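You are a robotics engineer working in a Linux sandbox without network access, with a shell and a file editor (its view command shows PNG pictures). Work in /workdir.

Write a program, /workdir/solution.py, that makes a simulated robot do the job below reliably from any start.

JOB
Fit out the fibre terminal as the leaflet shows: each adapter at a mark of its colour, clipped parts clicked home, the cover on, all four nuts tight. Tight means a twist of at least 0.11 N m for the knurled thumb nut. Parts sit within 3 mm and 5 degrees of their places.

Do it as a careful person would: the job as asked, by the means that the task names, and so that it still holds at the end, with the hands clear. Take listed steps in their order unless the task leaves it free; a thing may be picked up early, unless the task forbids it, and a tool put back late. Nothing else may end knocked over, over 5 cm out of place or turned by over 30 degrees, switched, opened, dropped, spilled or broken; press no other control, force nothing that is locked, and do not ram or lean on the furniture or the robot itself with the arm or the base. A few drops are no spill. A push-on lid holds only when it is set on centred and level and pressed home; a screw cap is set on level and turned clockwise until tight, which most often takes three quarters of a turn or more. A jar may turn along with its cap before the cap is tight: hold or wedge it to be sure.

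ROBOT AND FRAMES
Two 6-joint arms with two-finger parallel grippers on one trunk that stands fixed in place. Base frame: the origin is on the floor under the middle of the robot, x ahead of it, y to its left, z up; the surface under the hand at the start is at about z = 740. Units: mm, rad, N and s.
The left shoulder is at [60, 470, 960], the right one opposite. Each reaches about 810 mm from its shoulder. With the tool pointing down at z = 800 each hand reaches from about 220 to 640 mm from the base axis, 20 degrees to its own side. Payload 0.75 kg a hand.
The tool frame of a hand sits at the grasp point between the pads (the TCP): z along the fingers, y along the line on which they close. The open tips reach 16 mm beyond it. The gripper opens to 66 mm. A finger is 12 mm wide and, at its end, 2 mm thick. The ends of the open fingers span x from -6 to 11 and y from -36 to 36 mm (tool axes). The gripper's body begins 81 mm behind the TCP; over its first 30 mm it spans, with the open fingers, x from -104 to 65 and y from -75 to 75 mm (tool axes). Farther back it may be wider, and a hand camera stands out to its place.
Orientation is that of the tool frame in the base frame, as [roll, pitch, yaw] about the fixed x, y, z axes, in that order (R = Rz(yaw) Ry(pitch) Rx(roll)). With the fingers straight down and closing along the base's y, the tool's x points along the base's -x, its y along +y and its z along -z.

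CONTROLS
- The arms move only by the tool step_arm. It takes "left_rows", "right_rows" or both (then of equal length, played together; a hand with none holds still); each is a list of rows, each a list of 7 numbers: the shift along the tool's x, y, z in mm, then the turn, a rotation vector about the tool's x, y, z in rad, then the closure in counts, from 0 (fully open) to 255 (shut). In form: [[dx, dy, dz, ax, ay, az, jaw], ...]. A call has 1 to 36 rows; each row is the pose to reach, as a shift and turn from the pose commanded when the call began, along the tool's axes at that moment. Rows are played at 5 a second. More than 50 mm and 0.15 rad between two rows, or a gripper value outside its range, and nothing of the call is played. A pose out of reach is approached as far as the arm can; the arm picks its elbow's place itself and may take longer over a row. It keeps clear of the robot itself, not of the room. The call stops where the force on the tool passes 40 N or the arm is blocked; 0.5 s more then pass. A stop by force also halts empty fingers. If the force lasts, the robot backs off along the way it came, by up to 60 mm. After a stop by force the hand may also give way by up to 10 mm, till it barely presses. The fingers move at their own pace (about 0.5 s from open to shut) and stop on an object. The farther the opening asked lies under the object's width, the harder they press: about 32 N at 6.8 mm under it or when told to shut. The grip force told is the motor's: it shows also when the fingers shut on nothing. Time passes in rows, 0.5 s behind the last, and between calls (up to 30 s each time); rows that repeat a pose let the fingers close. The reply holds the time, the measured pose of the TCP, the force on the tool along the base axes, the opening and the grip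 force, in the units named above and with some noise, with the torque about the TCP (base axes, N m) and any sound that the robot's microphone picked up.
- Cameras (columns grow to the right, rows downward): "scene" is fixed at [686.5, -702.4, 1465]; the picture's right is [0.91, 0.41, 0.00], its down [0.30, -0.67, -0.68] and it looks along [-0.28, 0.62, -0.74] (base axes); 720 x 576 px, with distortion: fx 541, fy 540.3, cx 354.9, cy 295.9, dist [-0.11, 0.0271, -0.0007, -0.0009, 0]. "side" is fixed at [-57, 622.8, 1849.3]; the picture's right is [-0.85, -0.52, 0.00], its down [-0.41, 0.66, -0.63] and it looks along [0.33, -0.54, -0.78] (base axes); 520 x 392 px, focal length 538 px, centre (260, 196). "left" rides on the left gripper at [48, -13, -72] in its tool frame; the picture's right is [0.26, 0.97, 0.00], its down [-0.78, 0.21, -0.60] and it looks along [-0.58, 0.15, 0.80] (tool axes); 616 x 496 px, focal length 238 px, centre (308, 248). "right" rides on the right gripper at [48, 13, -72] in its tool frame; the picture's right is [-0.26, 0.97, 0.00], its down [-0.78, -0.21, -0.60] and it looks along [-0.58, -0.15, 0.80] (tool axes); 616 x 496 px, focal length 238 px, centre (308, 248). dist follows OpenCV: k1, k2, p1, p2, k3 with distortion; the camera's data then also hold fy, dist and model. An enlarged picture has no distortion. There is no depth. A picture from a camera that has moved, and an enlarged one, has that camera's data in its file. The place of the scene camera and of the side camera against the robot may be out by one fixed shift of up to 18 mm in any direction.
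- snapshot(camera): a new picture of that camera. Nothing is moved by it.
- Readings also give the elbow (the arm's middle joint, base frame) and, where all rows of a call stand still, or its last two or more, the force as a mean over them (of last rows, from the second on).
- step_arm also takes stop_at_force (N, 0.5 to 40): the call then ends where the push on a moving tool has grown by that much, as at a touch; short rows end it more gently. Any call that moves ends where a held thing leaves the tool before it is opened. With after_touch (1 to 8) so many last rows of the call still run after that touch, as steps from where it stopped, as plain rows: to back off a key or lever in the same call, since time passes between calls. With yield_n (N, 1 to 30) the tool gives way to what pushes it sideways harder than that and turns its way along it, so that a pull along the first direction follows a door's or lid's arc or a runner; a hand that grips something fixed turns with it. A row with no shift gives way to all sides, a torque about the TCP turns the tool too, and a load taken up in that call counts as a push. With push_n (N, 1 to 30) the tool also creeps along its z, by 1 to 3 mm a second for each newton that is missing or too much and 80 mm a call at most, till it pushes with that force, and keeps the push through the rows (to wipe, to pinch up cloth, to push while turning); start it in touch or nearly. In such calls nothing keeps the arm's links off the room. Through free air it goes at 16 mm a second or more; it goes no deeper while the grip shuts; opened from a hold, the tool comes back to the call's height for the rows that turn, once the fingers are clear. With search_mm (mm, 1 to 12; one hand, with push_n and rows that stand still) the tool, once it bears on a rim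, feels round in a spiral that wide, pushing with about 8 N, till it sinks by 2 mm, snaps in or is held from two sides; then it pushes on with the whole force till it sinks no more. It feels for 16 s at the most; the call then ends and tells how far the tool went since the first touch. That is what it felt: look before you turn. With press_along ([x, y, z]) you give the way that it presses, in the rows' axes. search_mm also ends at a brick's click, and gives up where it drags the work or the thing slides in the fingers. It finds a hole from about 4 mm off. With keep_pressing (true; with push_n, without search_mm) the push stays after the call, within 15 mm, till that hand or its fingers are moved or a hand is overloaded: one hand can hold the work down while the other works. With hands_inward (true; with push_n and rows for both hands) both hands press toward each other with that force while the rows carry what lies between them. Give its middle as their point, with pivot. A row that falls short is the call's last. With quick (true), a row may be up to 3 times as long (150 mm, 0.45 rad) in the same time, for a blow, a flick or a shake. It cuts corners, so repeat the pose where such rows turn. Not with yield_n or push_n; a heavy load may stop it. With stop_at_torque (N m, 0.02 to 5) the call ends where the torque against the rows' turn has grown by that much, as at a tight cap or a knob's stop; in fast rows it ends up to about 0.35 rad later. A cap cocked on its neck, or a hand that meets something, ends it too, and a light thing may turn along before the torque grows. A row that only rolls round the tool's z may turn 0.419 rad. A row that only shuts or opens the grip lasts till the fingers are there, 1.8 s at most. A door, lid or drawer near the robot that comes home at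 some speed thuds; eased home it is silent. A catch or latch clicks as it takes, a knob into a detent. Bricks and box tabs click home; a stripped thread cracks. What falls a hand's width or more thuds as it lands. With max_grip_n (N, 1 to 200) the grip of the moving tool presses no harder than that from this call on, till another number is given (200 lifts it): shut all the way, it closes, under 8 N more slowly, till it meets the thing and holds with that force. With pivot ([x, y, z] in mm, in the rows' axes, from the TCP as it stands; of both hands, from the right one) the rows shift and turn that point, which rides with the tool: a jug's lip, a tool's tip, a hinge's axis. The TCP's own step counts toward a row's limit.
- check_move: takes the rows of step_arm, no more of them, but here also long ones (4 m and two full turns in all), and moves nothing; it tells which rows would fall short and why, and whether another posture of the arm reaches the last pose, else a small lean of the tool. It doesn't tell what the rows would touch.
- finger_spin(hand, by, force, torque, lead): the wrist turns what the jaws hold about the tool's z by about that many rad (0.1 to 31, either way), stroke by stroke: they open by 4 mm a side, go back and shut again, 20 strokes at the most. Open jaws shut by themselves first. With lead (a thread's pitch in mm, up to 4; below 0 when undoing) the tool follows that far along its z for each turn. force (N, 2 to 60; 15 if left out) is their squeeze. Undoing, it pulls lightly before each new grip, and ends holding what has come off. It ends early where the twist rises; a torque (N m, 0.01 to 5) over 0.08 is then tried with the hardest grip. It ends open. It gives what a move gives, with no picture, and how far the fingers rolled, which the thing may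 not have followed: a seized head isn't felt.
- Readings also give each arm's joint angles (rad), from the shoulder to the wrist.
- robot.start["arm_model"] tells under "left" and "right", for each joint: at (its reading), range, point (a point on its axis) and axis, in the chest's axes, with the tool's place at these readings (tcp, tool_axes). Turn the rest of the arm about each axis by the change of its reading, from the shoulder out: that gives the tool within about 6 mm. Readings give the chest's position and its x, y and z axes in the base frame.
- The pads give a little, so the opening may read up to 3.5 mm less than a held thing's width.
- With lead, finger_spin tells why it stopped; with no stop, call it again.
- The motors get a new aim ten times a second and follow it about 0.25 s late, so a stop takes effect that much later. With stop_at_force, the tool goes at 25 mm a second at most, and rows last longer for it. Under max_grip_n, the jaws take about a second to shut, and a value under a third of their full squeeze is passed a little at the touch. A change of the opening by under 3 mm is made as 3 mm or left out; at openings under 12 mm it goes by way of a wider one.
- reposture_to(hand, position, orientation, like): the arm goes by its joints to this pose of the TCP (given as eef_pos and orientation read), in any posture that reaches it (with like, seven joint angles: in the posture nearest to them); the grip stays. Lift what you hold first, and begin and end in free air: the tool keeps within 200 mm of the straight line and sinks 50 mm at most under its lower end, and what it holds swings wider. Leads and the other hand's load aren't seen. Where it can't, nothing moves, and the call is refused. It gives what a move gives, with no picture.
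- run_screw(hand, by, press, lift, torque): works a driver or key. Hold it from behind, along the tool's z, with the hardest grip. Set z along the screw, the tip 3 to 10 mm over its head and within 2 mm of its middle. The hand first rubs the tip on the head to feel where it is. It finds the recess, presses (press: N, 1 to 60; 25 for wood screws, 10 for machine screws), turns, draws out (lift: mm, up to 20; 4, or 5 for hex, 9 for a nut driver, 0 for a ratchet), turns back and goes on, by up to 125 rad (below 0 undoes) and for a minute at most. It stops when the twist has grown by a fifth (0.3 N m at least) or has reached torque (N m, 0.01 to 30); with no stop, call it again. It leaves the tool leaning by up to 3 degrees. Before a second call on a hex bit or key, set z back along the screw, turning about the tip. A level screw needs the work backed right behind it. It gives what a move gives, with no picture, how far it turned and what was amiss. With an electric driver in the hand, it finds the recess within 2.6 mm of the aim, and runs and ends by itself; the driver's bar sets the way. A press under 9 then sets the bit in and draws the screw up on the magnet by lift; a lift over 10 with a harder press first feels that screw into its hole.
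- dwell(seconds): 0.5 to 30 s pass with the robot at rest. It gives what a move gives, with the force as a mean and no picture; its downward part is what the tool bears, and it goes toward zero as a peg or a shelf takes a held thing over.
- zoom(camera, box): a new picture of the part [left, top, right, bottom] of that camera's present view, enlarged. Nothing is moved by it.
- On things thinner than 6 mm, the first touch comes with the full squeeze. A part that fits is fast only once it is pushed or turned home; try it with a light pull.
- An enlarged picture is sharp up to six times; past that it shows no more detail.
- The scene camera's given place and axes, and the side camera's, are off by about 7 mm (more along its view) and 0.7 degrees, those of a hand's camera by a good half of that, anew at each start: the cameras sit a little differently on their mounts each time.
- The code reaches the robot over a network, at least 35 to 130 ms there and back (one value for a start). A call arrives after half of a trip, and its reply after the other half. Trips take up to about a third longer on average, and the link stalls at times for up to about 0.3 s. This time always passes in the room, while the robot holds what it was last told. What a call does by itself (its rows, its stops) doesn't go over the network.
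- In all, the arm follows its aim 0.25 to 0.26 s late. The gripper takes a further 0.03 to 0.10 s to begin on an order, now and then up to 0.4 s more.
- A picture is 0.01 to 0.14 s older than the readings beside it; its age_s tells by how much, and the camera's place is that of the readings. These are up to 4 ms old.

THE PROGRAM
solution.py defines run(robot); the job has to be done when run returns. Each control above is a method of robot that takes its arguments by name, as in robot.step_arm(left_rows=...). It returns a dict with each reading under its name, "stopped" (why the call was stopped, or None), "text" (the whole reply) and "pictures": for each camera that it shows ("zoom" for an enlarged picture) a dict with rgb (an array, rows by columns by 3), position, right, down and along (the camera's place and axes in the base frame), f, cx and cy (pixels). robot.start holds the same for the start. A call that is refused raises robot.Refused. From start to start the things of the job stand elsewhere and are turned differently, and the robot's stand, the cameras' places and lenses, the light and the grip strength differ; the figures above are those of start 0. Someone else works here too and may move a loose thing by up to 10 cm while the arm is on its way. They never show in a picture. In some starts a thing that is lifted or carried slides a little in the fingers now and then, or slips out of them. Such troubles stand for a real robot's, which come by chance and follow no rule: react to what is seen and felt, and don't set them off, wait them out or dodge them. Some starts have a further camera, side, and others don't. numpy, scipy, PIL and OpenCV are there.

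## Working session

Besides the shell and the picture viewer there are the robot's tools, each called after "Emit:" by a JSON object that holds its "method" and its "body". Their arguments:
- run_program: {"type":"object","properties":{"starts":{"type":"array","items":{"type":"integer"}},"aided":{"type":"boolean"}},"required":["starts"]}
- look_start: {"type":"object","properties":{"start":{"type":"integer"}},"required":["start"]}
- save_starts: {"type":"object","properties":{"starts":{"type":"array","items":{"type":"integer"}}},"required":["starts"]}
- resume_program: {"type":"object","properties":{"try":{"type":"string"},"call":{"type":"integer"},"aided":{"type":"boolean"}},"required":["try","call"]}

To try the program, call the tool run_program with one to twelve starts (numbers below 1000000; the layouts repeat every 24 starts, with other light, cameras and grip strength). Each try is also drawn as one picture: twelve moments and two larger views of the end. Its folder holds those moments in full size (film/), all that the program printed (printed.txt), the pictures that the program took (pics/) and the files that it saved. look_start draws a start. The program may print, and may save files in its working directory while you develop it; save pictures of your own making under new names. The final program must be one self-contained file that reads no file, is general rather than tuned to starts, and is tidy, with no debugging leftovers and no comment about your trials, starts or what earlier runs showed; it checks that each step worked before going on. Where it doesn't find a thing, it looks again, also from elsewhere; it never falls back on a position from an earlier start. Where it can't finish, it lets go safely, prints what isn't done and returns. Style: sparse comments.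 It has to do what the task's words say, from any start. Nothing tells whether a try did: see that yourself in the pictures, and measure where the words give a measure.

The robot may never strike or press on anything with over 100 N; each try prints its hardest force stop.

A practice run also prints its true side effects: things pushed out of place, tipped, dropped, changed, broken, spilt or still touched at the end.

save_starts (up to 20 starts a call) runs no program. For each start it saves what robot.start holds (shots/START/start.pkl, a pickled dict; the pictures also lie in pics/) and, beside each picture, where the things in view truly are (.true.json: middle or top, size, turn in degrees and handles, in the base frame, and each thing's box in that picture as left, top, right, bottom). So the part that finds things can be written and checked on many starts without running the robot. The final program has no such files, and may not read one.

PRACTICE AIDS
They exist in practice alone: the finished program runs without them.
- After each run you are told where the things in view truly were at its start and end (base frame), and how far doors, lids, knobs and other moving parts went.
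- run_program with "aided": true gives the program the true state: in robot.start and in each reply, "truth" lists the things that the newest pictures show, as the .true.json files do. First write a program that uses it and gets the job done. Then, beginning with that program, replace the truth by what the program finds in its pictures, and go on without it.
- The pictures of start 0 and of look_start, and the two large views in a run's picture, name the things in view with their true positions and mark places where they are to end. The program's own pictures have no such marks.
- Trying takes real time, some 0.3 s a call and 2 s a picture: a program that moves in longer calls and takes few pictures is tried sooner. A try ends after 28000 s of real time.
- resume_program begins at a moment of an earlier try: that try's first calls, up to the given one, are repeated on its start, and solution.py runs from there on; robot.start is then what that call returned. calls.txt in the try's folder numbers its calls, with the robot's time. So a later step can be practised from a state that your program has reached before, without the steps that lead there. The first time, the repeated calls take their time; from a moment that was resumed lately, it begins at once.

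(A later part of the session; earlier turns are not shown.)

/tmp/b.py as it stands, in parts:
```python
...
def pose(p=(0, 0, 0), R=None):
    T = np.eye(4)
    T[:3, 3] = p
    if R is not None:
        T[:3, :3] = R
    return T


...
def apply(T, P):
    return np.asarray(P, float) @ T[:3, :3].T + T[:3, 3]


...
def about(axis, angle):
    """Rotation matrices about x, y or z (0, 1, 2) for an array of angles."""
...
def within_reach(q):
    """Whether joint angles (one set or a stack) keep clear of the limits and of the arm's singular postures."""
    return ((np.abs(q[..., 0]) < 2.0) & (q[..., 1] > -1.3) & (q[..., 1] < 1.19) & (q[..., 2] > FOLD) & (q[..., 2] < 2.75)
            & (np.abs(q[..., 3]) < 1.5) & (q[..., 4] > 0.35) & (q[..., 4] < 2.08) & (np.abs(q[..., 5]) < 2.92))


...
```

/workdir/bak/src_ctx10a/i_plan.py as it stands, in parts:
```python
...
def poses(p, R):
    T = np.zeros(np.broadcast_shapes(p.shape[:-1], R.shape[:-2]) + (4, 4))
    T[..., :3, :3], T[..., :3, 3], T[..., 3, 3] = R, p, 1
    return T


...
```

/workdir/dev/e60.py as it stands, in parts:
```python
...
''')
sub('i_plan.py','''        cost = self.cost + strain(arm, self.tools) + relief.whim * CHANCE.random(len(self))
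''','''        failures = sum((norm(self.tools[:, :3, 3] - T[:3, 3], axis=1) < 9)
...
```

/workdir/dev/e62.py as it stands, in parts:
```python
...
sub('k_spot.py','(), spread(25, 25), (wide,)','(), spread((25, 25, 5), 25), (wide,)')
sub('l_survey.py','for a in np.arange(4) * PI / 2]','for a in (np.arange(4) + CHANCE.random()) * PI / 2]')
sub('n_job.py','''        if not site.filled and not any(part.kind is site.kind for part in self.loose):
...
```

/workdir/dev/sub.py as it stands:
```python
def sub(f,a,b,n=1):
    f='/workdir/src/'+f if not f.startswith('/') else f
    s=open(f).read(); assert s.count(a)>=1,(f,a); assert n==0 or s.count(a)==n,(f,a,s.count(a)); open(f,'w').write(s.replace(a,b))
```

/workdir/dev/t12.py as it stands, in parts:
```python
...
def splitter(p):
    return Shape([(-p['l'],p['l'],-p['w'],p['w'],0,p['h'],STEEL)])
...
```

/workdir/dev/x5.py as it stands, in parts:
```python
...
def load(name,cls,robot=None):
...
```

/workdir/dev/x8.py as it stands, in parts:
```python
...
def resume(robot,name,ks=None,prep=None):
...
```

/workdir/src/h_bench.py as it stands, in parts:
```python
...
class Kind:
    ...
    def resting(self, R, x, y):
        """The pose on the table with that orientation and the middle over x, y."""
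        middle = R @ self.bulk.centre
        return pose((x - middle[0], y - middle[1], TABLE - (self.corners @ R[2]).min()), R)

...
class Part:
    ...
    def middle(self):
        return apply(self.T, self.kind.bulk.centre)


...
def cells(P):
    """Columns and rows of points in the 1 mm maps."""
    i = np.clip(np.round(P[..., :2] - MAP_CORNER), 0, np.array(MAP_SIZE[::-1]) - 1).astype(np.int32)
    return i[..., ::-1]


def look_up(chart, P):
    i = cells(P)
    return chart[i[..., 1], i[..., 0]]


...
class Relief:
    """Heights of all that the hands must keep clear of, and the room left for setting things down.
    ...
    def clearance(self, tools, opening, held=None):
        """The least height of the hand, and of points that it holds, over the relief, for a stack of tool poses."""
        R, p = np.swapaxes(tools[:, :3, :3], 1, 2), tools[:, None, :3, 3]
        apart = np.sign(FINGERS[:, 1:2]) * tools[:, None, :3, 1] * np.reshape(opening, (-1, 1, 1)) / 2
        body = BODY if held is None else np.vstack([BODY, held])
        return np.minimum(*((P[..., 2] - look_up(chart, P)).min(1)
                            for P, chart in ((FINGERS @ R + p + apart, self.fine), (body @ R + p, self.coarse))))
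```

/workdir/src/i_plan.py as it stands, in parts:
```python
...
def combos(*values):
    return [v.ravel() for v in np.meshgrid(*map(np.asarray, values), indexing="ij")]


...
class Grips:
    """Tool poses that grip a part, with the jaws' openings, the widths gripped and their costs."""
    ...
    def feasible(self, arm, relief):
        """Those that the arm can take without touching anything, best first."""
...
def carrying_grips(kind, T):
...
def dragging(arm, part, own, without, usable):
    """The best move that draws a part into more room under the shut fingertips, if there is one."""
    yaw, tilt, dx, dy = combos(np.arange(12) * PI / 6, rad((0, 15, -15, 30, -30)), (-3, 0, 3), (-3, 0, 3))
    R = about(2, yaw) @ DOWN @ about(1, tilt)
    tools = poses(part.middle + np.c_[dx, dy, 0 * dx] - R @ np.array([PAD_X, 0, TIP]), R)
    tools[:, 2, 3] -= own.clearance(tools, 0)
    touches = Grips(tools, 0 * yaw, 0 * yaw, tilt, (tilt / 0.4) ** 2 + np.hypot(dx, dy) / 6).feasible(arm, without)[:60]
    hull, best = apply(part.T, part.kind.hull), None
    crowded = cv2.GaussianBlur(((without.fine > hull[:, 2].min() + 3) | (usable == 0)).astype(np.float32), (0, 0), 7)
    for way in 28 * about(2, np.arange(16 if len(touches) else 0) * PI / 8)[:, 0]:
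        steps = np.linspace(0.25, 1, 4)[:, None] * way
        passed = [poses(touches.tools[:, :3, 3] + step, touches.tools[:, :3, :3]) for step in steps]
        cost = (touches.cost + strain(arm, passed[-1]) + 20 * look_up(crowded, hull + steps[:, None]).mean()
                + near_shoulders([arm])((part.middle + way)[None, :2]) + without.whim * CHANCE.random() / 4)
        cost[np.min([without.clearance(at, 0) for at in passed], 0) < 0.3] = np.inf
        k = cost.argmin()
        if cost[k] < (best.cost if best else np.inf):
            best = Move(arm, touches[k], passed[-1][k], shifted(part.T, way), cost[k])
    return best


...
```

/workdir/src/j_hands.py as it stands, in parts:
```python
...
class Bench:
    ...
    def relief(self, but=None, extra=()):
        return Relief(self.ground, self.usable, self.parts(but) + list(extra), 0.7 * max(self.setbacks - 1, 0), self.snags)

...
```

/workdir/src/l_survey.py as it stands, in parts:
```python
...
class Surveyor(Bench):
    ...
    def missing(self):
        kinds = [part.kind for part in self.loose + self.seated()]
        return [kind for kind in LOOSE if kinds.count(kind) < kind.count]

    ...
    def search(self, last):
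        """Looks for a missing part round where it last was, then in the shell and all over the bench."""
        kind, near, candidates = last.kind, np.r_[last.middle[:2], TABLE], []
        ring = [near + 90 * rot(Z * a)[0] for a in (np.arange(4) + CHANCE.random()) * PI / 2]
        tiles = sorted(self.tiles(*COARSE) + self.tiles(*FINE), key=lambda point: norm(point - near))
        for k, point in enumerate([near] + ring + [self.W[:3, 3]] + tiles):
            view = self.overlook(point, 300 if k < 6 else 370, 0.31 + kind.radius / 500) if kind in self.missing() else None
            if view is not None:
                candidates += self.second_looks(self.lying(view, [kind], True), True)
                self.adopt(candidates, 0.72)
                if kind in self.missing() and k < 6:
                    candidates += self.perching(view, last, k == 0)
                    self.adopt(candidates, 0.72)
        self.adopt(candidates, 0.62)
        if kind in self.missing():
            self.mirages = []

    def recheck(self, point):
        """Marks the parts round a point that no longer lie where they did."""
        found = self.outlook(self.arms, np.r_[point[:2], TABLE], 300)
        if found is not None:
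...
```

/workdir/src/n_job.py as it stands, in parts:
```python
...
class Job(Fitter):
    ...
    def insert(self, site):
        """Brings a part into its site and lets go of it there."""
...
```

View /workdir/runs/049_start98/film.png

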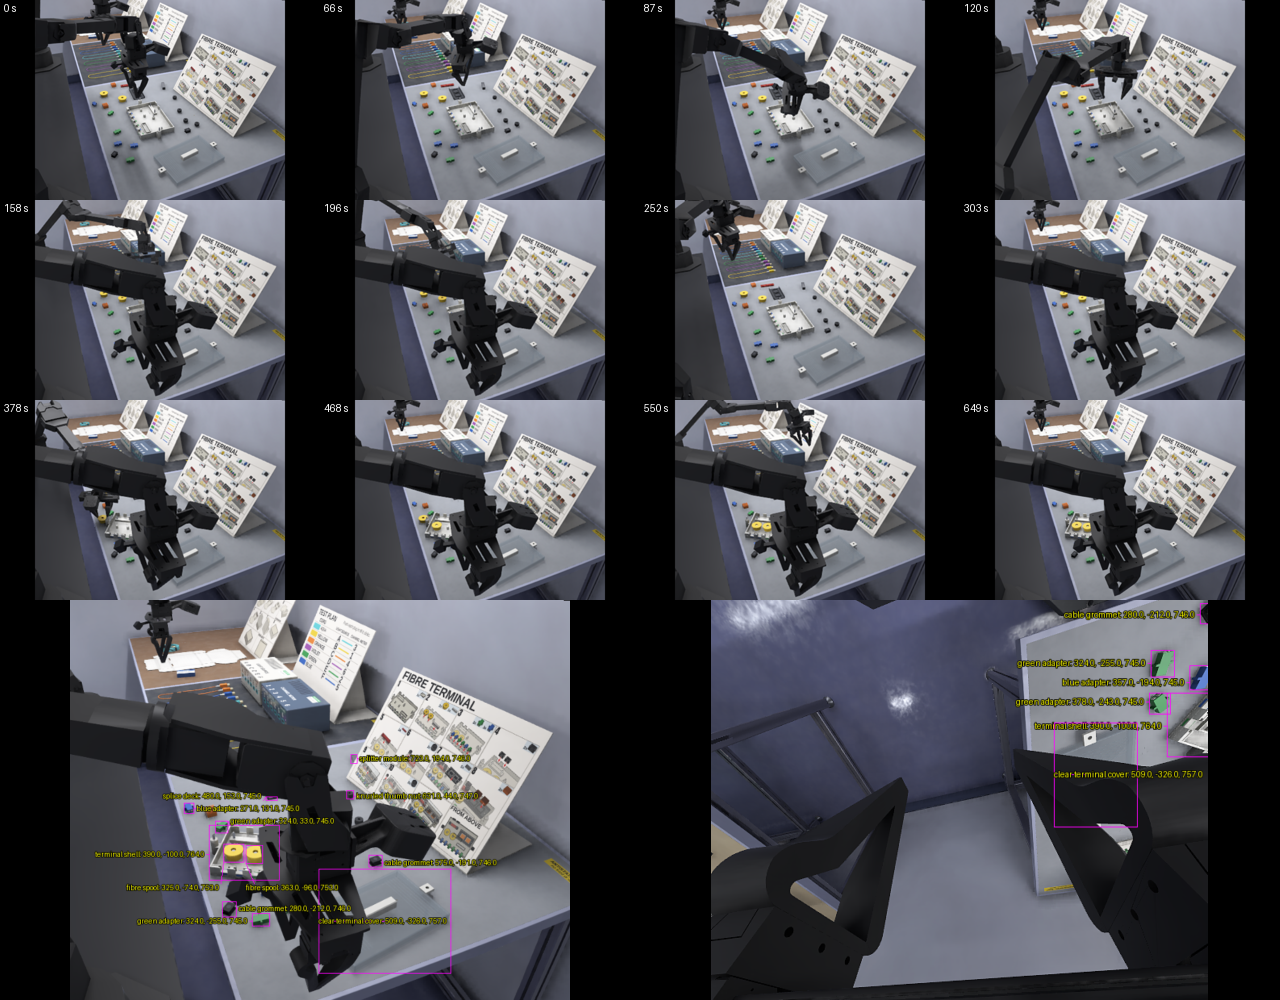

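```bash
cd /workdir; head -1 runs/049_start98/printed.txt; grep -n "leaflet" runs/049_start98/printed.txt; sed -n '/=== site 2 /,$p' runs/049_start98/printed.txt | head -14; cd dev; cat > t80.py <<'E'
from x5 import *
b=load('/workdir/runs/049_start98/s02.pkl',Job)
p=[p for p in b.loose if p.kind is splitter][0]
print(p.T)
arm=b.arms[1]; print(arm.chain.shoulder,arm.chain.upper,arm.chain.fore,arm.chain.hand,arm.chain.crook,arm.chain.limits,np.degrees(arm.offset))
p.T=splitter.resting(rot(Z*rad(5))@p.T[:3,:3],724.6,193.3)
rel=b.relief()
print('ground',look_up(b.ground,p.middle[None]),[look_up(b.ground,(p.middle+(0,d,0))[None]) for d in(-40,-30,-20,-10,0,10,20,30,40)])
g=carrying_grips(splitter,p.T); q=arm.chain.ik(g.tools)
print(len(g),'reach',within_reach(q).sum(),'clear',(rel.clearance(g.tools,g.opening)>0.3).sum())
k=np.argsort(-q[:,2])[:5]; print(q[k],np.degrees(g.tilt[k]),rel.clearance(g.tools[k],g.opening[k]))
flat_=Relief(np.full_like(b.ground,TABLE),b.usable,[])
# the farthest fingertip for each lean
for sign in(1,-1):
  for tilt in range(0,80,5):
    best=None
    for r in np.arange(560,830,2.):
        R=about(2,PI*(sign<0))@DOWN@about(1,rad(tilt*sign*-1))
        if R[0,2]<0: R=about(2,PI)@R
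        T=pose(np.array([arm.chain.shoulder[0]+r,arm.chain.shoulder[1],TABLE+5])-R@(PAD_X,0,TIP-3.5),R)
        qq=arm.chain.ik(T[None])
        if within_reach(qq)[0]: best=(r,qq[0].round(2),flat_.clearance(T[None],20).round(1))
    print(sign,tilt,best)
E
python3 t80.py
```

```text
start None
36:leaflet [696.83 -81.25] 7.81 0.60
=== site 2 splitter call 186 t 506.50 real 734.81 cpu 137.05 rss 331
carry splitter 2 -24.00 [394.72  26.83]
Trying again: the splitter is not where it should be
  at call 190
  tumbled splitter 0.30 [639.09 179.19 750.06] [-0.84  0.53  0.11] True 0.00 -17.44 0.14
  second look splitter 0.59 0.79 [723.93 193.25 747.05]
found splitter 0.73 [725.03 193.27 746.  ] [0. 1. 0.]
Trying again: the splitter cannot be taken as it lies
  at call 197
  second look splitter 0.75 0.81 [725.42 193.44 746.  ]
found splitter 0.79 [724.88 193.53 746.  ] [0. 1. 0.]
Trying again: the splitter cannot be taken as it lies
  at call 200
  second look splitter 0.79 0.81 [725.3  193.55 746.  ]
[[  0.29   0.     0.96 622.64]
 [  0.96  -0.    -0.29 170.44]
 [  0.     1.    -0.   746.  ]
 [  0.     0.     0.     1.  ]]
[ 60.  470.  960.1] 305.8378982402279 300.00163332888707 199.6572312740012 0.1959889109372719 [[-3.04 -1.81  0.04 -3.04 -1.82 -3.04]
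 [ 3.04  1.21  3.1   3.04  2.19  3.04]] [-0.15  0.16 -0.41  0.2   0.01 -4.28]
ground [740.] [array([858.52], dtype=float32), array([740.], dtype=float32), array([740.], dtype=float32), array([740.], dtype=float32), array([740.], dtype=float32), array([740.], dtype=float32), array([740.], dtype=float32), array([740.], dtype=float32), array([740.], dtype=float32)]
2020 reach 6 clear 13
[[-0.37  1.13  0.94 -0.4   0.22  0.28]
 [-0.37  1.13  0.94 -0.4   0.22  0.28]
 [-0.37  1.13  0.94 -0.4   0.22  0.28]
 [-0.44  1.14  0.93  0.62  0.26 -0.55]
 [-0.44  1.14  0.93  0.62  0.26 -0.55]] [-49. -49. -49. -49. -49.] [-85.54 -79.29   1.2  -98.9  -98.9 ]
1 0 (np.float64(588.0), array([0.  , 1.16, 0.63, 0.  , 1.34, 0.  ]), array([-10.2]))
1 5 (np.float64(606.0), array([0.  , 1.16, 0.64, 0.  , 1.25, 0.  ]), array([-15.4]))
1 10 (np.float64(624.0), array([0.  , 1.16, 0.65, 0.  , 1.16, 0.  ]), array([-21.2]))
1 15 (np.float64(644.0), array([0.  , 1.18, 0.62, 0.  , 1.08, 0.  ]), array([-27.4]))
1 20 (np.float64(660.0), array([0.  , 1.18, 0.65, 0.  , 0.97, 0.  ]), array([-34.]))
1 25 (np.float64(676.0), array([0.  , 1.18, 0.66, 0.  , 0.86, 0.  ]), array([-41.]))
1 30 (np.float64(690.0), array([0.  , 1.18, 0.69, 0.  , 0.75, 0.  ]), array([-48.3]))
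1 35 (np.float64(704.0), array([0.  , 1.19, 0.71, 0.  , 0.63, 0.  ]), array([-55.9]))
1 40 (np.float64(714.0), array([0.  , 1.18, 0.76, 0.  , 0.5 , 0.  ]), array([-63.7]))
1 45 (np.float64(724.0), array([0.  , 1.19, 0.79, 0.  , 0.38, 0.  ]), array([-71.6]))
1 50 None
1 55 None
1 60 None
1 65 None
1 70 None
1 75 None
-1 0 None
-1 5 None
-1 10 None
-1 15 None
-1 20 None
-1 25 None
-1 30 None
-1 35 None
-1 40 None
-1 45 None
-1 50 None
-1 55 None
-1 60 None
-1 65 None
-1 70 None
-1 75 None
```

```bash
cd /workdir/dev; python3 - <<'E'
from sub import sub
sub('i_plan.py','''    yaw, tilt, dx, dy = combos(np.arange(12) * PI / 6, rad((0, 15, -15, 30, -30)), (-3, 0, 3), (-3, 0, 3))
    R = about(2, yaw) @ DOWN @ about(1, tilt)
    tools = poses(part.middle + np.c_[dx, dy, 0 * dx] - R @ np.array([PAD_X, 0, TIP]), R)
    tools[:, 2, 3] -= own.clearance(tools, 0)
    touches = Grips(tools, 0 * yaw, 0 * yaw, tilt, (tilt / 0.4) ** 2 + np.hypot(dx, dy) / 6).feasible(arm, without)[:60]
''','''    sizes = part.kind.bulk.size * (np.abs(part.T[2, :3]) < 0.7)
    yaw, tilt, dx, dy, along = combos(np.arange(24) * PI / 12, rad((0, 15, -15, 30, -30, -38, -44)),
                                      (-3, 0, 3), (-3, 0, 3), np.array([0, 0.35, -0.35]) * sizes.max())
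    R, off = about(2, yaw) @ DOWN @ about(1, tilt), np.c_[dx, dy, 0 * dx] + along[:, None] * part.T[:3, sizes.argmax()]
    tools = poses(part.middle + off - R @ np.array([PAD_X, 0, TIP]), R)
    tools[:, 2, 3] -= own.clearance(tools, 0)
    touches = Grips(tools, 0 * yaw, 0 * yaw, tilt, (tilt / 0.4) ** 2 + norm(off, axis=1) / 6).feasible(arm, without)[:120]
''')
E
cat > t81.py <<'E'
from x5 import *
b=load('/workdir/runs/049_start98/s02.pkl',Job)
p=[p for p in b.loose if p.kind is splitter][0]
arm=b.arms[1]; R0=p.T[:3,:3]
def test(x,y,yaw):
    p.T=splitter.resting(rot(Z*rad(yaw))@R0,x,y)
    t=time.time()
    own, without = Relief(b.ground, b.usable, [p]), b.relief(p)
    m=dragging(arm,p,own,without,b.usable); t=time.time()-t
    g=carrying_grips(splitter,p.T).feasible(arm,b.relief())
    print(x,y,yaw,'r %.0f'%norm(p.middle[:2]-arm.chain.shoulder[:2]),'grips',len(g),'drag',m and (np.degrees(m.grip.tilt).round(),(m.T-p.T)[:2,3].round(),round(m.cost,1),(apply(m.grip.tools,(PAD_X,0,TIP))-p.middle).round(1)),'%.1fs'%t)
test(724.6,193.3,5)
test(700,205,5)
for x in (700,720,735,750,765):
    for yaw in (5,50,95): test(x,240,yaw)
E
python3 t81.py
```

```text
724.6 193.3 5 r 720 grips 0 drag (np.float64(-44.0), array([-20., -20.]), np.float64(32.5), array([0. , 0. , 8.8])) 0.9s
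700 205 5 r 693 grips 9 drag (np.float64(-30.0), array([-28.,   0.]), np.float64(27.1), array([0. , 0. , 7.8])) 1.0s
700 240 5 r 680 grips 3 drag (np.float64(-38.0), array([-26.,  11.]), np.float64(26.8), array([0. , 0. , 8.4])) 0.8s
700 240 50 r 680 grips 14 drag (np.float64(-38.0), array([-26.,  11.]), np.float64(26.8), array([0. , 0. , 8.4])) 0.8s
700 240 95 r 680 grips 28 drag (np.float64(-38.0), array([-26.,  11.]), np.float64(26.8), array([0. , 0. , 8.4])) 0.8s
720 240 5 r 699 grips 0 drag (np.float64(-44.0), array([-28.,   0.]), np.float64(29.6), array([-3. ,  0. ,  8.8])) 0.8s
720 240 50 r 699 grips 0 drag (np.float64(-44.0), array([-28.,   0.]), np.float64(29.6), array([-3. ,  0. ,  8.8])) 0.5s
720 240 95 r 699 grips 0 drag (np.float64(-44.0), array([-28.,   0.]), np.float64(29.6), array([-3. ,  0. ,  8.8])) 0.6s
735 240 5 r 713 grips 0 drag (np.float64(-44.0), array([-28.,   0.]), np.float64(33.2), array([ -4. , -16.2,   8.8])) 0.6s
735 240 50 r 713 grips 0 drag None 0.6s
735 240 95 r 713 grips 0 drag (np.float64(-44.0), array([-28.,   0.]), np.float64(32.6), array([-16.2,   4. ,   8.8])) 0.5s
750 240 5 r 727 grips 0 drag None 0.5s
750 240 50 r 727 grips 0 drag None 0.7s
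750 240 95 r 727 grips 0 drag None 0.5s
765 240 5 r 742 grips 0 drag None 0.5s
765 240 50 r 742 grips 0 drag None 0.6s
765 240 95 r 742 grips 0 drag None 0.5s
```

```bash
cd /workdir/dev; python3 - <<'E'
from sub import sub
sub('l_survey.py','''        if kind in self.missing():
            self.mirages = []
''','''        if kind in self.missing():
            self.mirages = []
        for part in self.loose:
            if part.kind is kind and not part.perched:
                cv2.circle(self.usable, cells(part.middle).tolist(), 12, 1, -1)
''')
E
cat > ../solution.py <<'E'
import sys; sys.path.insert(0,'/workdir/dev')
from x8 import resume
def run(robot): resume(robot,'/workdir/runs/049_start98/s02.pkl',[2])
E
sed -n '/=== site 14 /,/=== site 15 /p' ../runs/049_start100/printed.txt | grep -v "dry\|down" | cut -c1-130 | head -70;  grep -B6 -A8 "the shell is not" ../runs/049_start102/printed.txt ../runs/049_start97/printed.txt -h | grep -v "dry\|down" | cut -c1-130
```

```text
=== site 14 deck call 899 t 1850.20 real 2457.51 cpu 147.41 rss 290
carry deck 1 0.00 [308.  32.]
pick deck left miss [-0.07 -0.5   1.39] z 0.88 change [ 0.32 -0.89  0.  ]
  opening 53.10 53.80
  let go 66.00 66.00 [2.02 2.02 2.02 2.02 2.03]
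pick deck right miss [ 1.28 -1.25 -2.49] z 0.02 change [1.34 0.91 0.  ]
  opening 52.90 53.80
  [920 step_arm] ['stopped in row 22 (right hand): the held thing left the tool; the commanded pose is now the measured one']
Trying again: the deck slipped out of the fingers
  at call 920
  let go 26.00 26.00 [47.52 47.55 47.56 47.58 47.59]
  tumbled deck 0.70 [ 456.01 -129.3   752.53] [0.33 0.16 0.93] True 0.39 -24.29 0.09
  tumbled deck 0.19 [ 443.08 -346.27  757.67] [-0.62  0.1   0.78] True 0.00 -35.17 0.31
  tumbled deck 0.63 [466.33 -79.48 748.55] [0.83 0.54 0.12] True 0.27 -69.59 0.33
  tumbled deck 0.73 [ 454.24 -129.11  744.09] [-0.01 -0.12  0.99] True 0.32 -27.12 0.12
  tumbled deck 0.37 [ 444.05 -190.89  743.37] [0.27 0.49 0.83] True 0.16 -46.89 0.37
  tumbled deck 0.54 [ 490.95 -133.01  757.95] [0.92 0.23 0.31] True 0.18 -40.65 0.30
  tumbled deck 0.47 [ 442.58 -189.3   764.01] [0.36 0.1  0.93] True 0.14 -19.57 0.07
  tumbled deck 0.76 [ 454.96 -125.49  761.71] [ 0.01 -0.06  1.  ] True 0.30 -8.99 0.00
  tumbled deck 0.77 [ 455.12 -125.18  758.46] [ 0.   -0.23  0.97] True 0.32 -15.77 0.03
  tumbled deck 0.47 [ 407.01 -192.88  743.79] [-0.85  0.13  0.51] True 0.36 -65.15 0.48
  tumbled deck 0.35 [294.11 -58.08 742.31] [ 0.54 -0.04  0.84] True 0.00 -49.90 0.33
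  tumbled deck 0.78 [ 456.17 -128.74  762.37] [ 0.13 -0.    0.99] True 0.98 -11.63 0.01
  tumbled deck 0.44 [359.64 -55.53 756.81] [0.01 0.09 1.  ] True 0.29 -20.01 0.09
  tumbled deck 0.55 [ 461.88 -133.03  755.34] [-0.02 -0.17  0.98] True 0.35 -33.31 0.03
  tumbled deck 0.59 [ 428.14 -173.77  765.48] [-0.01  0.06  1.  ] True 0.00 -1.25 0.00
  tumbled deck 0.76 [ 453.88 -131.18  750.7 ] [-0.21  0.03  0.98] True 0.34 -20.28 0.06
  tumbled deck 0.77 [ 460.54 -129.58  744.22] [0.01 0.13 0.99] True 0.85 -38.95 0.04
  tumbled deck 0.22 [ 364.81 -379.18  750.64] [-0.39  0.03  0.92] True 0.00 -32.73 0.12
  tumbled deck 0.47 [ 479.95 -141.13  766.24] [0.58 0.08 0.81] True 0.82 -32.63 0.08
found deck 0.72 [ 456.17 -128.74  762.37] [ 0.13 -0.    0.99]
Trying again: the deck is not where it should be
  at call 1035
  tumbled deck 0.75 [ 453.95 -129.45  763.43] [-0.12  0.12  0.99] True 0.32 -4.51 0.00
  tumbled deck 0.41 [ 407.35 -190.68  750.67] [0.3  0.67 0.68] True 0.09 -47.54 0.31
  tumbled deck 0.29 [ 411.98 -382.57  750.05] [-0.78 -0.02  0.63] True 0.00 -50.51 0.38
  tumbled deck 0.81 [ 452.13 -128.03  761.  ] [-0.02  0.06  1.  ] True 0.28 -9.49 0.00
  tumbled deck 0.54 [ 449.6  -207.69  742.41] [-0.79 -0.13  0.6 ] True 0.21 -66.29 0.46
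  tumbled deck 0.43 [ 403.81 -192.91  771.44] [0.02 0.01 1.  ] True 0.00 2.79 0.00
  tumbled deck 0.42 [ 375.07 -326.11  744.7 ] [0.24 0.17 0.96] True 0.01 -31.91 0.31
  tumbled deck 0.71 [ 457.73 -123.66  758.62] [ 0.05 -0.34  0.94] True 0.98 -15.85 0.03
  tumbled deck 0.56 [313.57 -31.06 755.24] [-0.91  0.2   0.37] True 0.00 -37.35 0.30
  tumbled deck 0.54 [390.52 -22.8  745.51] [-0.77 -0.51  0.38] True 0.67 -48.71 0.44
  tumbled deck 0.69 [ 456.81 -127.7   760.44] [-0.01  0.05  1.  ] True 0.77 -18.19 0.01
  tumbled deck 0.59 [ 428.28 -112.42  745.74] [-0.07  0.09  0.99] True 0.43 -27.47 0.11
  tumbled deck 0.47 [ 387.85 -184.64  747.21] [0.08 0.82 0.56] True 0.20 -43.47 0.52
  tumbled deck 0.59 [ 482.29 -142.2   760.48] [-0.76  0.07  0.65] True 0.16 -57.56 0.22
  tumbled deck 0.38 [ 437.91 -196.14  757.84] [0.53 0.02 0.85] True 0.12 -31.61 0.23
  tumbled deck 0.61 [ 429.42 -174.88  757.07] [-0.09 -0.01  1.  ] True 0.00 -18.47 0.09
  tumbled deck 0.76 [ 453.57 -127.92  765.18] [ 0.14 -0.04  0.99] True 0.73 -2.33 0.00
  tumbled deck 0.48 [ 408.72 -102.12  755.68] [ 0.17 -0.04  0.98] True 0.28 -27.82 0.11
  tumbled deck 0.44 [365.72 -33.76 759.8 ] [0.4  0.32 0.86] True 0.41 -26.93 0.12
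found deck 0.70 [ 453.57 -127.92  765.18] [ 0.14 -0.04  0.99]
Trying again: the deck is not where it should be
  at call 1150
  tumbled deck 0.74 [ 455.69 -129.57  754.36] [0.2  0.07 0.98] True 0.34 -17.60 0.02
  tumbled deck 0.33 [ 423.83 -322.44  800.41] [ 0.68 -0.22  0.69] True 0.00 -1.33 0.00
  tumbled deck 0.44 [442.81 -96.89 746.91] [-0.47  0.07  0.88] True 0.08 -36.70 0.26
  tumbled deck 0.75 [ 454.63 -128.74  744.24] [-0.01 -0.11  0.99] True 0.30 -27.07 0.12
  tumbled deck 0.39 [ 448.72 -206.74  757.75] [-0.86 -0.15  0.48] True 0.17 -43.87 0.31
  tumbled deck 0.45 [ 454.32 -346.98  775.14] [0.73 0.29 0.62] True 0.00 -22.62 0.09
  tumbled deck 0.45 [ 483.7  -142.35  751.88] [-0.76  0.06  0.65] True 0.10 -56.88 0.34
  tumbled deck 0.00 [455.73 -54.03 720.35] [-0.4   0.82  0.41] True 0.69 -63.73 0.77
  tumbled deck 0.37 [ 347.3  -142.44  746.08] [-0.22 -0.45  0.87] True 0.00 -43.02 0.37
  tumbled deck 0.21 [ 436.72 -187.49  754.35] [-0.06  0.07  1.  ] True 0.21 -31.15 0.11
  tumbled deck 0.37 [297.96 -53.64 746.01] [ 0.32 -0.29  0.9 ] True 0.00 -29.13 0.20
  tumbled deck 0.71 [ 456.35 -128.66  761.72] [ 0.13 -0.02  0.99] True 1.00 -11.81 0.01
  tumbled deck 0.43 [354.28 -63.08 755.58] [0.43 0.08 0.9 ] True 0.26 -31.14 0.31
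  tumbled deck 0.69 [ 455.16 -130.58  753.2 ] [ 0.15 -0.23  0.96] True 0.40 -17.74 0.06
  tumbled deck 0.72 [ 455.01 -132.45  751.99] [-0.24  0.05  0.97] True 0.42 -20.95 0.04
pick shell right miss [0.74 0.11 1.01] z 0.04 change [ 0.27  0.21 -0.14]
  opening 11.60 12.00
  let go 37.20 37.30 [12.61 12.64 12.66 12.67 12.69]
  shell 0.21 794 [ 7.7  -1.7  -0.62 -0.05  0.29 -0.64]
Trying again: the shell is not where it should be
  at call 89
first 0.62 681
first 0.93 617
first 0.25 510
shell goal [ 438.91 -149.14] -25.13 []
--
pick spool right miss [1.08 0.46 0.87] z 0.52 change [0.28 0.24 0.  ]
  opening 37.00 38.80
  shell 0.56 641 [-0.31  0.82 -0.59 -0.48  0.41 -0.02]
Trying again: the shell is not where it should be
  at call 147
  let go 63.00 62.90 [10.98 10.98 10.99 10.99 10.99]
first 0.89 550
first 0.61 506
first 0.52 627
```

Emit:
{"method": "resume_program", "body": {"try": "049_start98", "call": 186}}

```text
start 98: the program ran to its end; ended at 1346 s after 372 calls; force stops 0; side effects: none; picture: runs/050_start98/film.png
truly, at the start (base frame, mm): terminal shell middle [460.0, -70.0, 764.0], turned -90.0 degrees; cable clamp middle [459.0, 245.0, 744.0], turned -6.0 degrees; splice deck middle [480.0, 153.0, 745.0], turned -93.0 degrees; clear terminal cover middle [509.0, -326.0, 757.0], turned 10.0 degrees; blue adapter middle [271.0, 131.0, 745.0], turned -174.0 degrees; blue adapter middle [357.0, -194.0, 745.0], turned 82.0 degrees; green adapter middle [320.0, -97.0, 745.0], turned 107.0 degrees; green adapter middle [324.0, -255.0, 745.0], turned -94.0 degrees; blue adapter middle [305.0, -163.0, 745.0], turned -90.0 degrees; green adapter middle [324.0, 33.0, 745.0], turned -50.0 degrees; cable grommet middle [575.0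, -191.0, 746.0], turned 5.0 degrees; cable grommet middle [280.0, -212.0, 746.0], turned -136.0 degrees; fibre spool middle [329.0, 193.0, 748.0], turned 162.0 degrees; fibre spool middle [400.0, 119.0, 748.0], turned 104.0 degrees; splitter module middle [627.0, 169.0, 746.0], turned 73.0 degrees; knurled thumb nut middle [631.0, 44.0, 747.0], turned -54.0 degrees
truly, at the end (base frame, mm): terminal shell middle [390.0, -100.0, 764.0], turned -30.0 degrees; cable clamp middle [459.0, 245.0, 744.0], turned -6.0 degrees; splice deck middle [480.0, 153.0, 745.0], turned -93.0 degrees; clear terminal cover middle [509.0, -326.0, 757.0], turned 10.0 degrees; blue adapter middle [271.0, 131.0, 745.0], turned -174.0 degrees; blue adapter middle [357.0, -194.0, 745.0], turned 82.0 degrees; green adapter middle [378.0, -243.0, 745.0], turned 124.0 degrees; green adapter middle [324.0, -255.0, 745.0], turned -94.0 degrees; blue adapter middle [305.0, -163.0, 745.0], turned -90.0 degrees; green adapter middle [324.0, 33.0, 745.0], turned -50.0 degrees; cable grommet middle [575.0, -191.0, 746.0], turned 5.0 degrees; cable grommet middle [280.0, -212.0, 746.0], turned -136.0 degrees; fibre spool middle [363.0, -96.0, 753.0], turned -25.0 degrees; fibre spool middle [325.0, -74.0, 753.0], turned -163.0 degrees; splitter module middle [737.0, 186.0, 746.0], turned 76.0 degrees; knurled thumb nut middle [631.0, 44.0, 747.0], turned -54.0 degrees
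9 747.05]
  second look splitter 0.51 0.51 [610.13 514.   747.05]
  second look splitter 0.55 0.87 [736.33 185.66 747.05]
  second look splitter 0.84 0.80 [740.48 185.56 746.  ]
  second look splitter 0.51 0.49 [653.48 493.92 747.05]
  second look splitter 0.48 0.39 [242.91 279.06 747.05]
  second look splitter 0.51 0.54 [204.39  -8.31 746.  ]
  second look splitter 0.49 0.62 [240.7   23.36 746.  ]
  second look splitter 0.46 0.43 [ 450.73 -434.6   746.  ]
found splitter 0.84 [738.52 185.15 746.  ] [-0.  1.  0.]
Trying again: the splitter cannot be taken as it lies
  at call 558
Traceback (most recent call last):
  File "/workdir/dev/x8.py", line 18, in resume
    if not site.done and (ks is None or k in ks): mark(b,site); b.persist(b.install,site)
                                                                ~~~~~~~~~^^^^^^^^^^^^^^^^
  File "/workdir/src/n_job.py", line 213, in persist
    raise Trouble(trouble)
lib.Trouble: the splitter cannot be taken as it lies
END real 1436.59
```

```bash
cd /workdir; grep -v "second look" runs/050_start98/printed.txt | head -50 | cut -c1-200; sed -n '/=== site 14 /,/=== site 15 /p' runs/049_start100/printed.txt | grep -v "dry\|down\|tumbled" | cut -c1-130 | tail -32; ls runs/050_start98/dbg | head -30
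```

```text
=== site 2 splitter call 186 t 0 real 441.11 cpu 0.95 rss 101
carry splitter 2 -24.00 [394.72  26.83]
Trying again: the splitter is not where it should be
  at call 190
  tumbled splitter 0.52 [626.25  53.96 764.01] [ 0.64  0.77 -0.  ] True 1.00 -12.24 0.08
  tumbled splitter 0.30 [660.12 132.32 750.04] [0.31 0.19 0.93] True 0.25 -51.68 0.33
  tumbled splitter 0.46 [636.55  45.96 743.34] [ 0.9  -0.14  0.42] True 0.98 -39.29 0.36
  tumbled splitter 0.71 [501.89 172.83 749.34] [-0.35 -0.17  0.92] True 0.92 -16.40 0.11
  tumbled splitter 0.67 [476.01 114.76 769.23] [-0.17  0.98  0.13] True 0.00 11.23 0.00
  tumbled splitter 0.70 [500.27 156.38 751.74] [ 0.1  -0.15  0.98] True 1.00 -7.69 0.00
found splitter 0.80 [724.74 193.44 746.  ] [0. 1. 0.]
   dry [ 1.02  1.81  1.22 -0.06 -0.16 -0.12]
   dry [-2.97  1.04 -2.48 -0.03 -0.22  0.02]
   dry [ 0.71 -1.42  1.3   0.08 -0.28  0.08]
  down [-0.6  -1.13  1.32]
  down [-0.12 -1.16  1.4 ]
pick splitter left miss [-1.67 -0.81 -0.41] z 0.52 change [ 0.41  0.   -0.24]
shove [-10.72 -25.87   0.  ] [ 0.42 -0.01 -0.42] [-13.3   3.7   9.5]
shoved [-0.12 -7.69 -0.15] [-6.8  5.4  7.9]
Trying again: the splitter cannot be taken as it lies
  at call 223
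found splitter 0.79 [725.78 192.2  746.  ] [ 0.  1. -0.]
   dry [ 1.77 -3.84 -0.36  0.28  0.    0.36]
   dry [-1.28  0.79  0.07  0.06 -0.03 -0.39]
   dry [-0.2   0.94  0.96  0.06 -0.05  0.22]
  down [1.57 1.09 1.5 ]
  down [1.56 1.9  1.36]
pick splitter left miss [-1.6   2.1  -0.17] z 0.57 change [ 0.04  0.   -0.71]
shove [-19.8 -19.8   0. ] [ 0.68 -0.34  0.01] [-7.9  3.5  7.4]
shoved [-22.48 -16.26 -11.58] [17.2 -8.8 -9. ]
Trying again: the splitter cannot be taken as it lies
  at call 240
found splitter 0.77 [726.93 190.17 746.  ] [ 0.  1. -0.]
   dry [ 1.04  0.87  0.07 -0.17  0.25 -0.05]
   dry [ 0.28  0.75  0.33 -0.21  0.19 -0.13]
  down [ 0.46 -0.7   0.72]
  down [ 0.46 -0.7   0.72]
pick splitter left miss [-1.04 -0.38 -0.  ] z 0.52 change [ 0.34  0.   -0.79]
shove [-10.72 -25.87   0.  ] [ 0.39 -0.14 -0.9 ] [-8.4  3.1  8.6]
shoved [-12.33 -26.5   -9.54] [-1.7  1.3  2.6]
Trying again: the splitter cannot be taken as it lies
  at call 257
first 0.85 493
found splitter 0.78 [731.07 184.55 746.  ] [ 0.  1. -0.]
   dry [-1.27 -3.56  0.14  0.2  -0.36  0.27]
   dry [ 1.1   1.82  0.58  0.13  0.02 -0.26]
   dry [ 0.28  2.53  0.52 -0.11  0.15  0.09]
  down [0.81 1.96 1.82]
  down [1.13 0.28 2.3 ]
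pick splitter left miss [-1.63 -0.34 -0.31] z 0.28 change [ 0.03  0.   -0.85]
  let go 26.00 26.00 [47.52 47.55 47.56 47.58 47.59]
found deck 0.72 [ 456.17 -128.74  762.37] [ 0.13 -0.    0.99]
Trying again: the deck is not where it should be
  at call 1035
found deck 0.70 [ 453.57 -127.92  765.18] [ 0.14 -0.04  0.99]
Trying again: the deck is not where it should be
  at call 1150
  second look deck 0.58 0.58 [220.71  12.08 745.23]
  second look deck 0.46 0.30 [655.2  418.16 745.23]
found deck 0.77 [ 456.68 -129.19  760.17] [ 0.02 -0.    1.  ]
Trying again: the deck is not where it should be
  at call 1286
first 0.07 662
first 0.05 817
first 0.87 745
found deck 0.91 [ 453.02 -127.08  773.4 ] [0. 0. 1.]
pick deck right miss [ 1.82  0.06 -0.68] z 0.00 change [ 0.55 -0.4  -0.44]
  opening 53.10 53.80
  shell 0.75 906 [-0.24  0.04 -0.35  0.07 -0.03  0.05]
  let go 66.00 66.00 [1.34 1.34 1.34 1.34 1.35]
pick deck right miss [1.23 0.09 2.55] z -0.05 change [-1.97  1.   -0.  ]
  opening 53.10 53.80
  shell 0.80 764 [ 0.   -0.07 -0.04  0.15 -0.19 -0.03]
  held 0.95 0.94 [-0.22  0.05 -0.16  0.22  0.24  0.08] [-0.22  0.05 -0.17  0.24  0.24  0.08]
  tap [-0.13  0.23  3.67] entry 10 [-2.7 -3.8  2.5] []
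   F 4 [ 0.07 -0.05  0.99] [-6.7 -6.8 10.2] []
   F 4 [0.06 0.03 0.95] [-8.1 -8.2 12.1] []
   F 8 [-0.22  0.89  0.84] [-5.5 -4.8 16.3] []
  let go 66.00 66.00 [11.29 11.29 11.29 11.29 11.3 ]
  shell 0.86 750 [ 0.01  0.18 -0.08 -0.08  0.08 -0.01]
  seat 0.87 [ 0.06  0.38  1.53  0.47 -0.07 -0.01]
=== site 15 holder call 1356 t 2943.70 real 3987.58 cpu 502.53 rss 326
001.jpg
001.pkl
002.jpg
002.pkl
003.jpg
003.pkl
004.jpg
004.pkl
005.jpg
005.pkl
006.jpg
006.pkl
007.jpg
007.pkl
008.jpg
008.pkl
009.jpg
009.pkl
010.jpg
010.pkl
011.jpg
011.pkl
012.jpg
012.pkl
013.jpg
013.pkl
014.jpg
014.pkl
015.jpg
015.pkl
```

```bash
cd /workdir; ls; ls bak; wc -l src/*; cat solution.py | head -20; diff -r bak/src_ctx15b src | head -150
```

```text
bak
dev
pics
runs
shots
solution.py
src
start0
solution_14a.py
src_c4a
src_ctx10a
src_ctx11a
src_ctx12a
src_ctx13a
src_ctx14a
src_ctx15a
src_ctx15b
src_ctx5a
src_ctx6a
src_ctx7a
src_ctx8a
    81 src/a_geom.py
   113 src/b_shape.py
    66 src/c_models.py
   194 src/d_fit.py
    67 src/e_chain.py
   203 src/f_arm.py
   165 src/g_eye.py
   134 src/h_bench.py
   307 src/i_plan.py
   211 src/j_hands.py
   167 src/k_spot.py
   290 src/l_survey.py
   255 src/m_seat.py
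   242 src/n_job.py
  2495 total
import sys; sys.path.insert(0,'/workdir/dev')
from x8 import resume
def run(robot): resume(robot,'/workdir/runs/049_start98/s02.pkl',[2])
diff -r bak/src_ctx15b/i_plan.py src/i_plan.py
211,213c211,215
<     yaw, tilt, dx, dy = combos(np.arange(12) * PI / 6, rad((0, 15, -15, 30, -30)), (-3, 0, 3), (-3, 0, 3))
<     R = about(2, yaw) @ DOWN @ about(1, tilt)
<     tools = poses(part.middle + np.c_[dx, dy, 0 * dx] - R @ np.array([PAD_X, 0, TIP]), R)
---
>     sizes = part.kind.bulk.size * (np.abs(part.T[2, :3]) < 0.7)
>     yaw, tilt, dx, dy, along = combos(np.arange(24) * PI / 12, rad((0, 15, -15, 30, -30, -38, -44)),
>                                       (-3, 0, 3), (-3, 0, 3), np.array([0, 0.35, -0.35]) * sizes.max())
>     R, off = about(2, yaw) @ DOWN @ about(1, tilt), np.c_[dx, dy, 0 * dx] + along[:, None] * part.T[:3, sizes.argmax()]
>     tools = poses(part.middle + off - R @ np.array([PAD_X, 0, TIP]), R)
215c217
<     touches = Grips(tools, 0 * yaw, 0 * yaw, tilt, (tilt / 0.4) ** 2 + np.hypot(dx, dy) / 6).feasible(arm, without)[:60]
---
>     touches = Grips(tools, 0 * yaw, 0 * yaw, tilt, (tilt / 0.4) ** 2 + norm(off, axis=1) / 6).feasible(arm, without)[:120]
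diff -r bak/src_ctx15b/l_survey.py src/l_survey.py
242a243,245
>         for part in self.loose:
>             if part.kind is kind and not part.perched:
>                 cv2.circle(self.usable, cells(part.middle).tolist(), 12, 1, -1)
```

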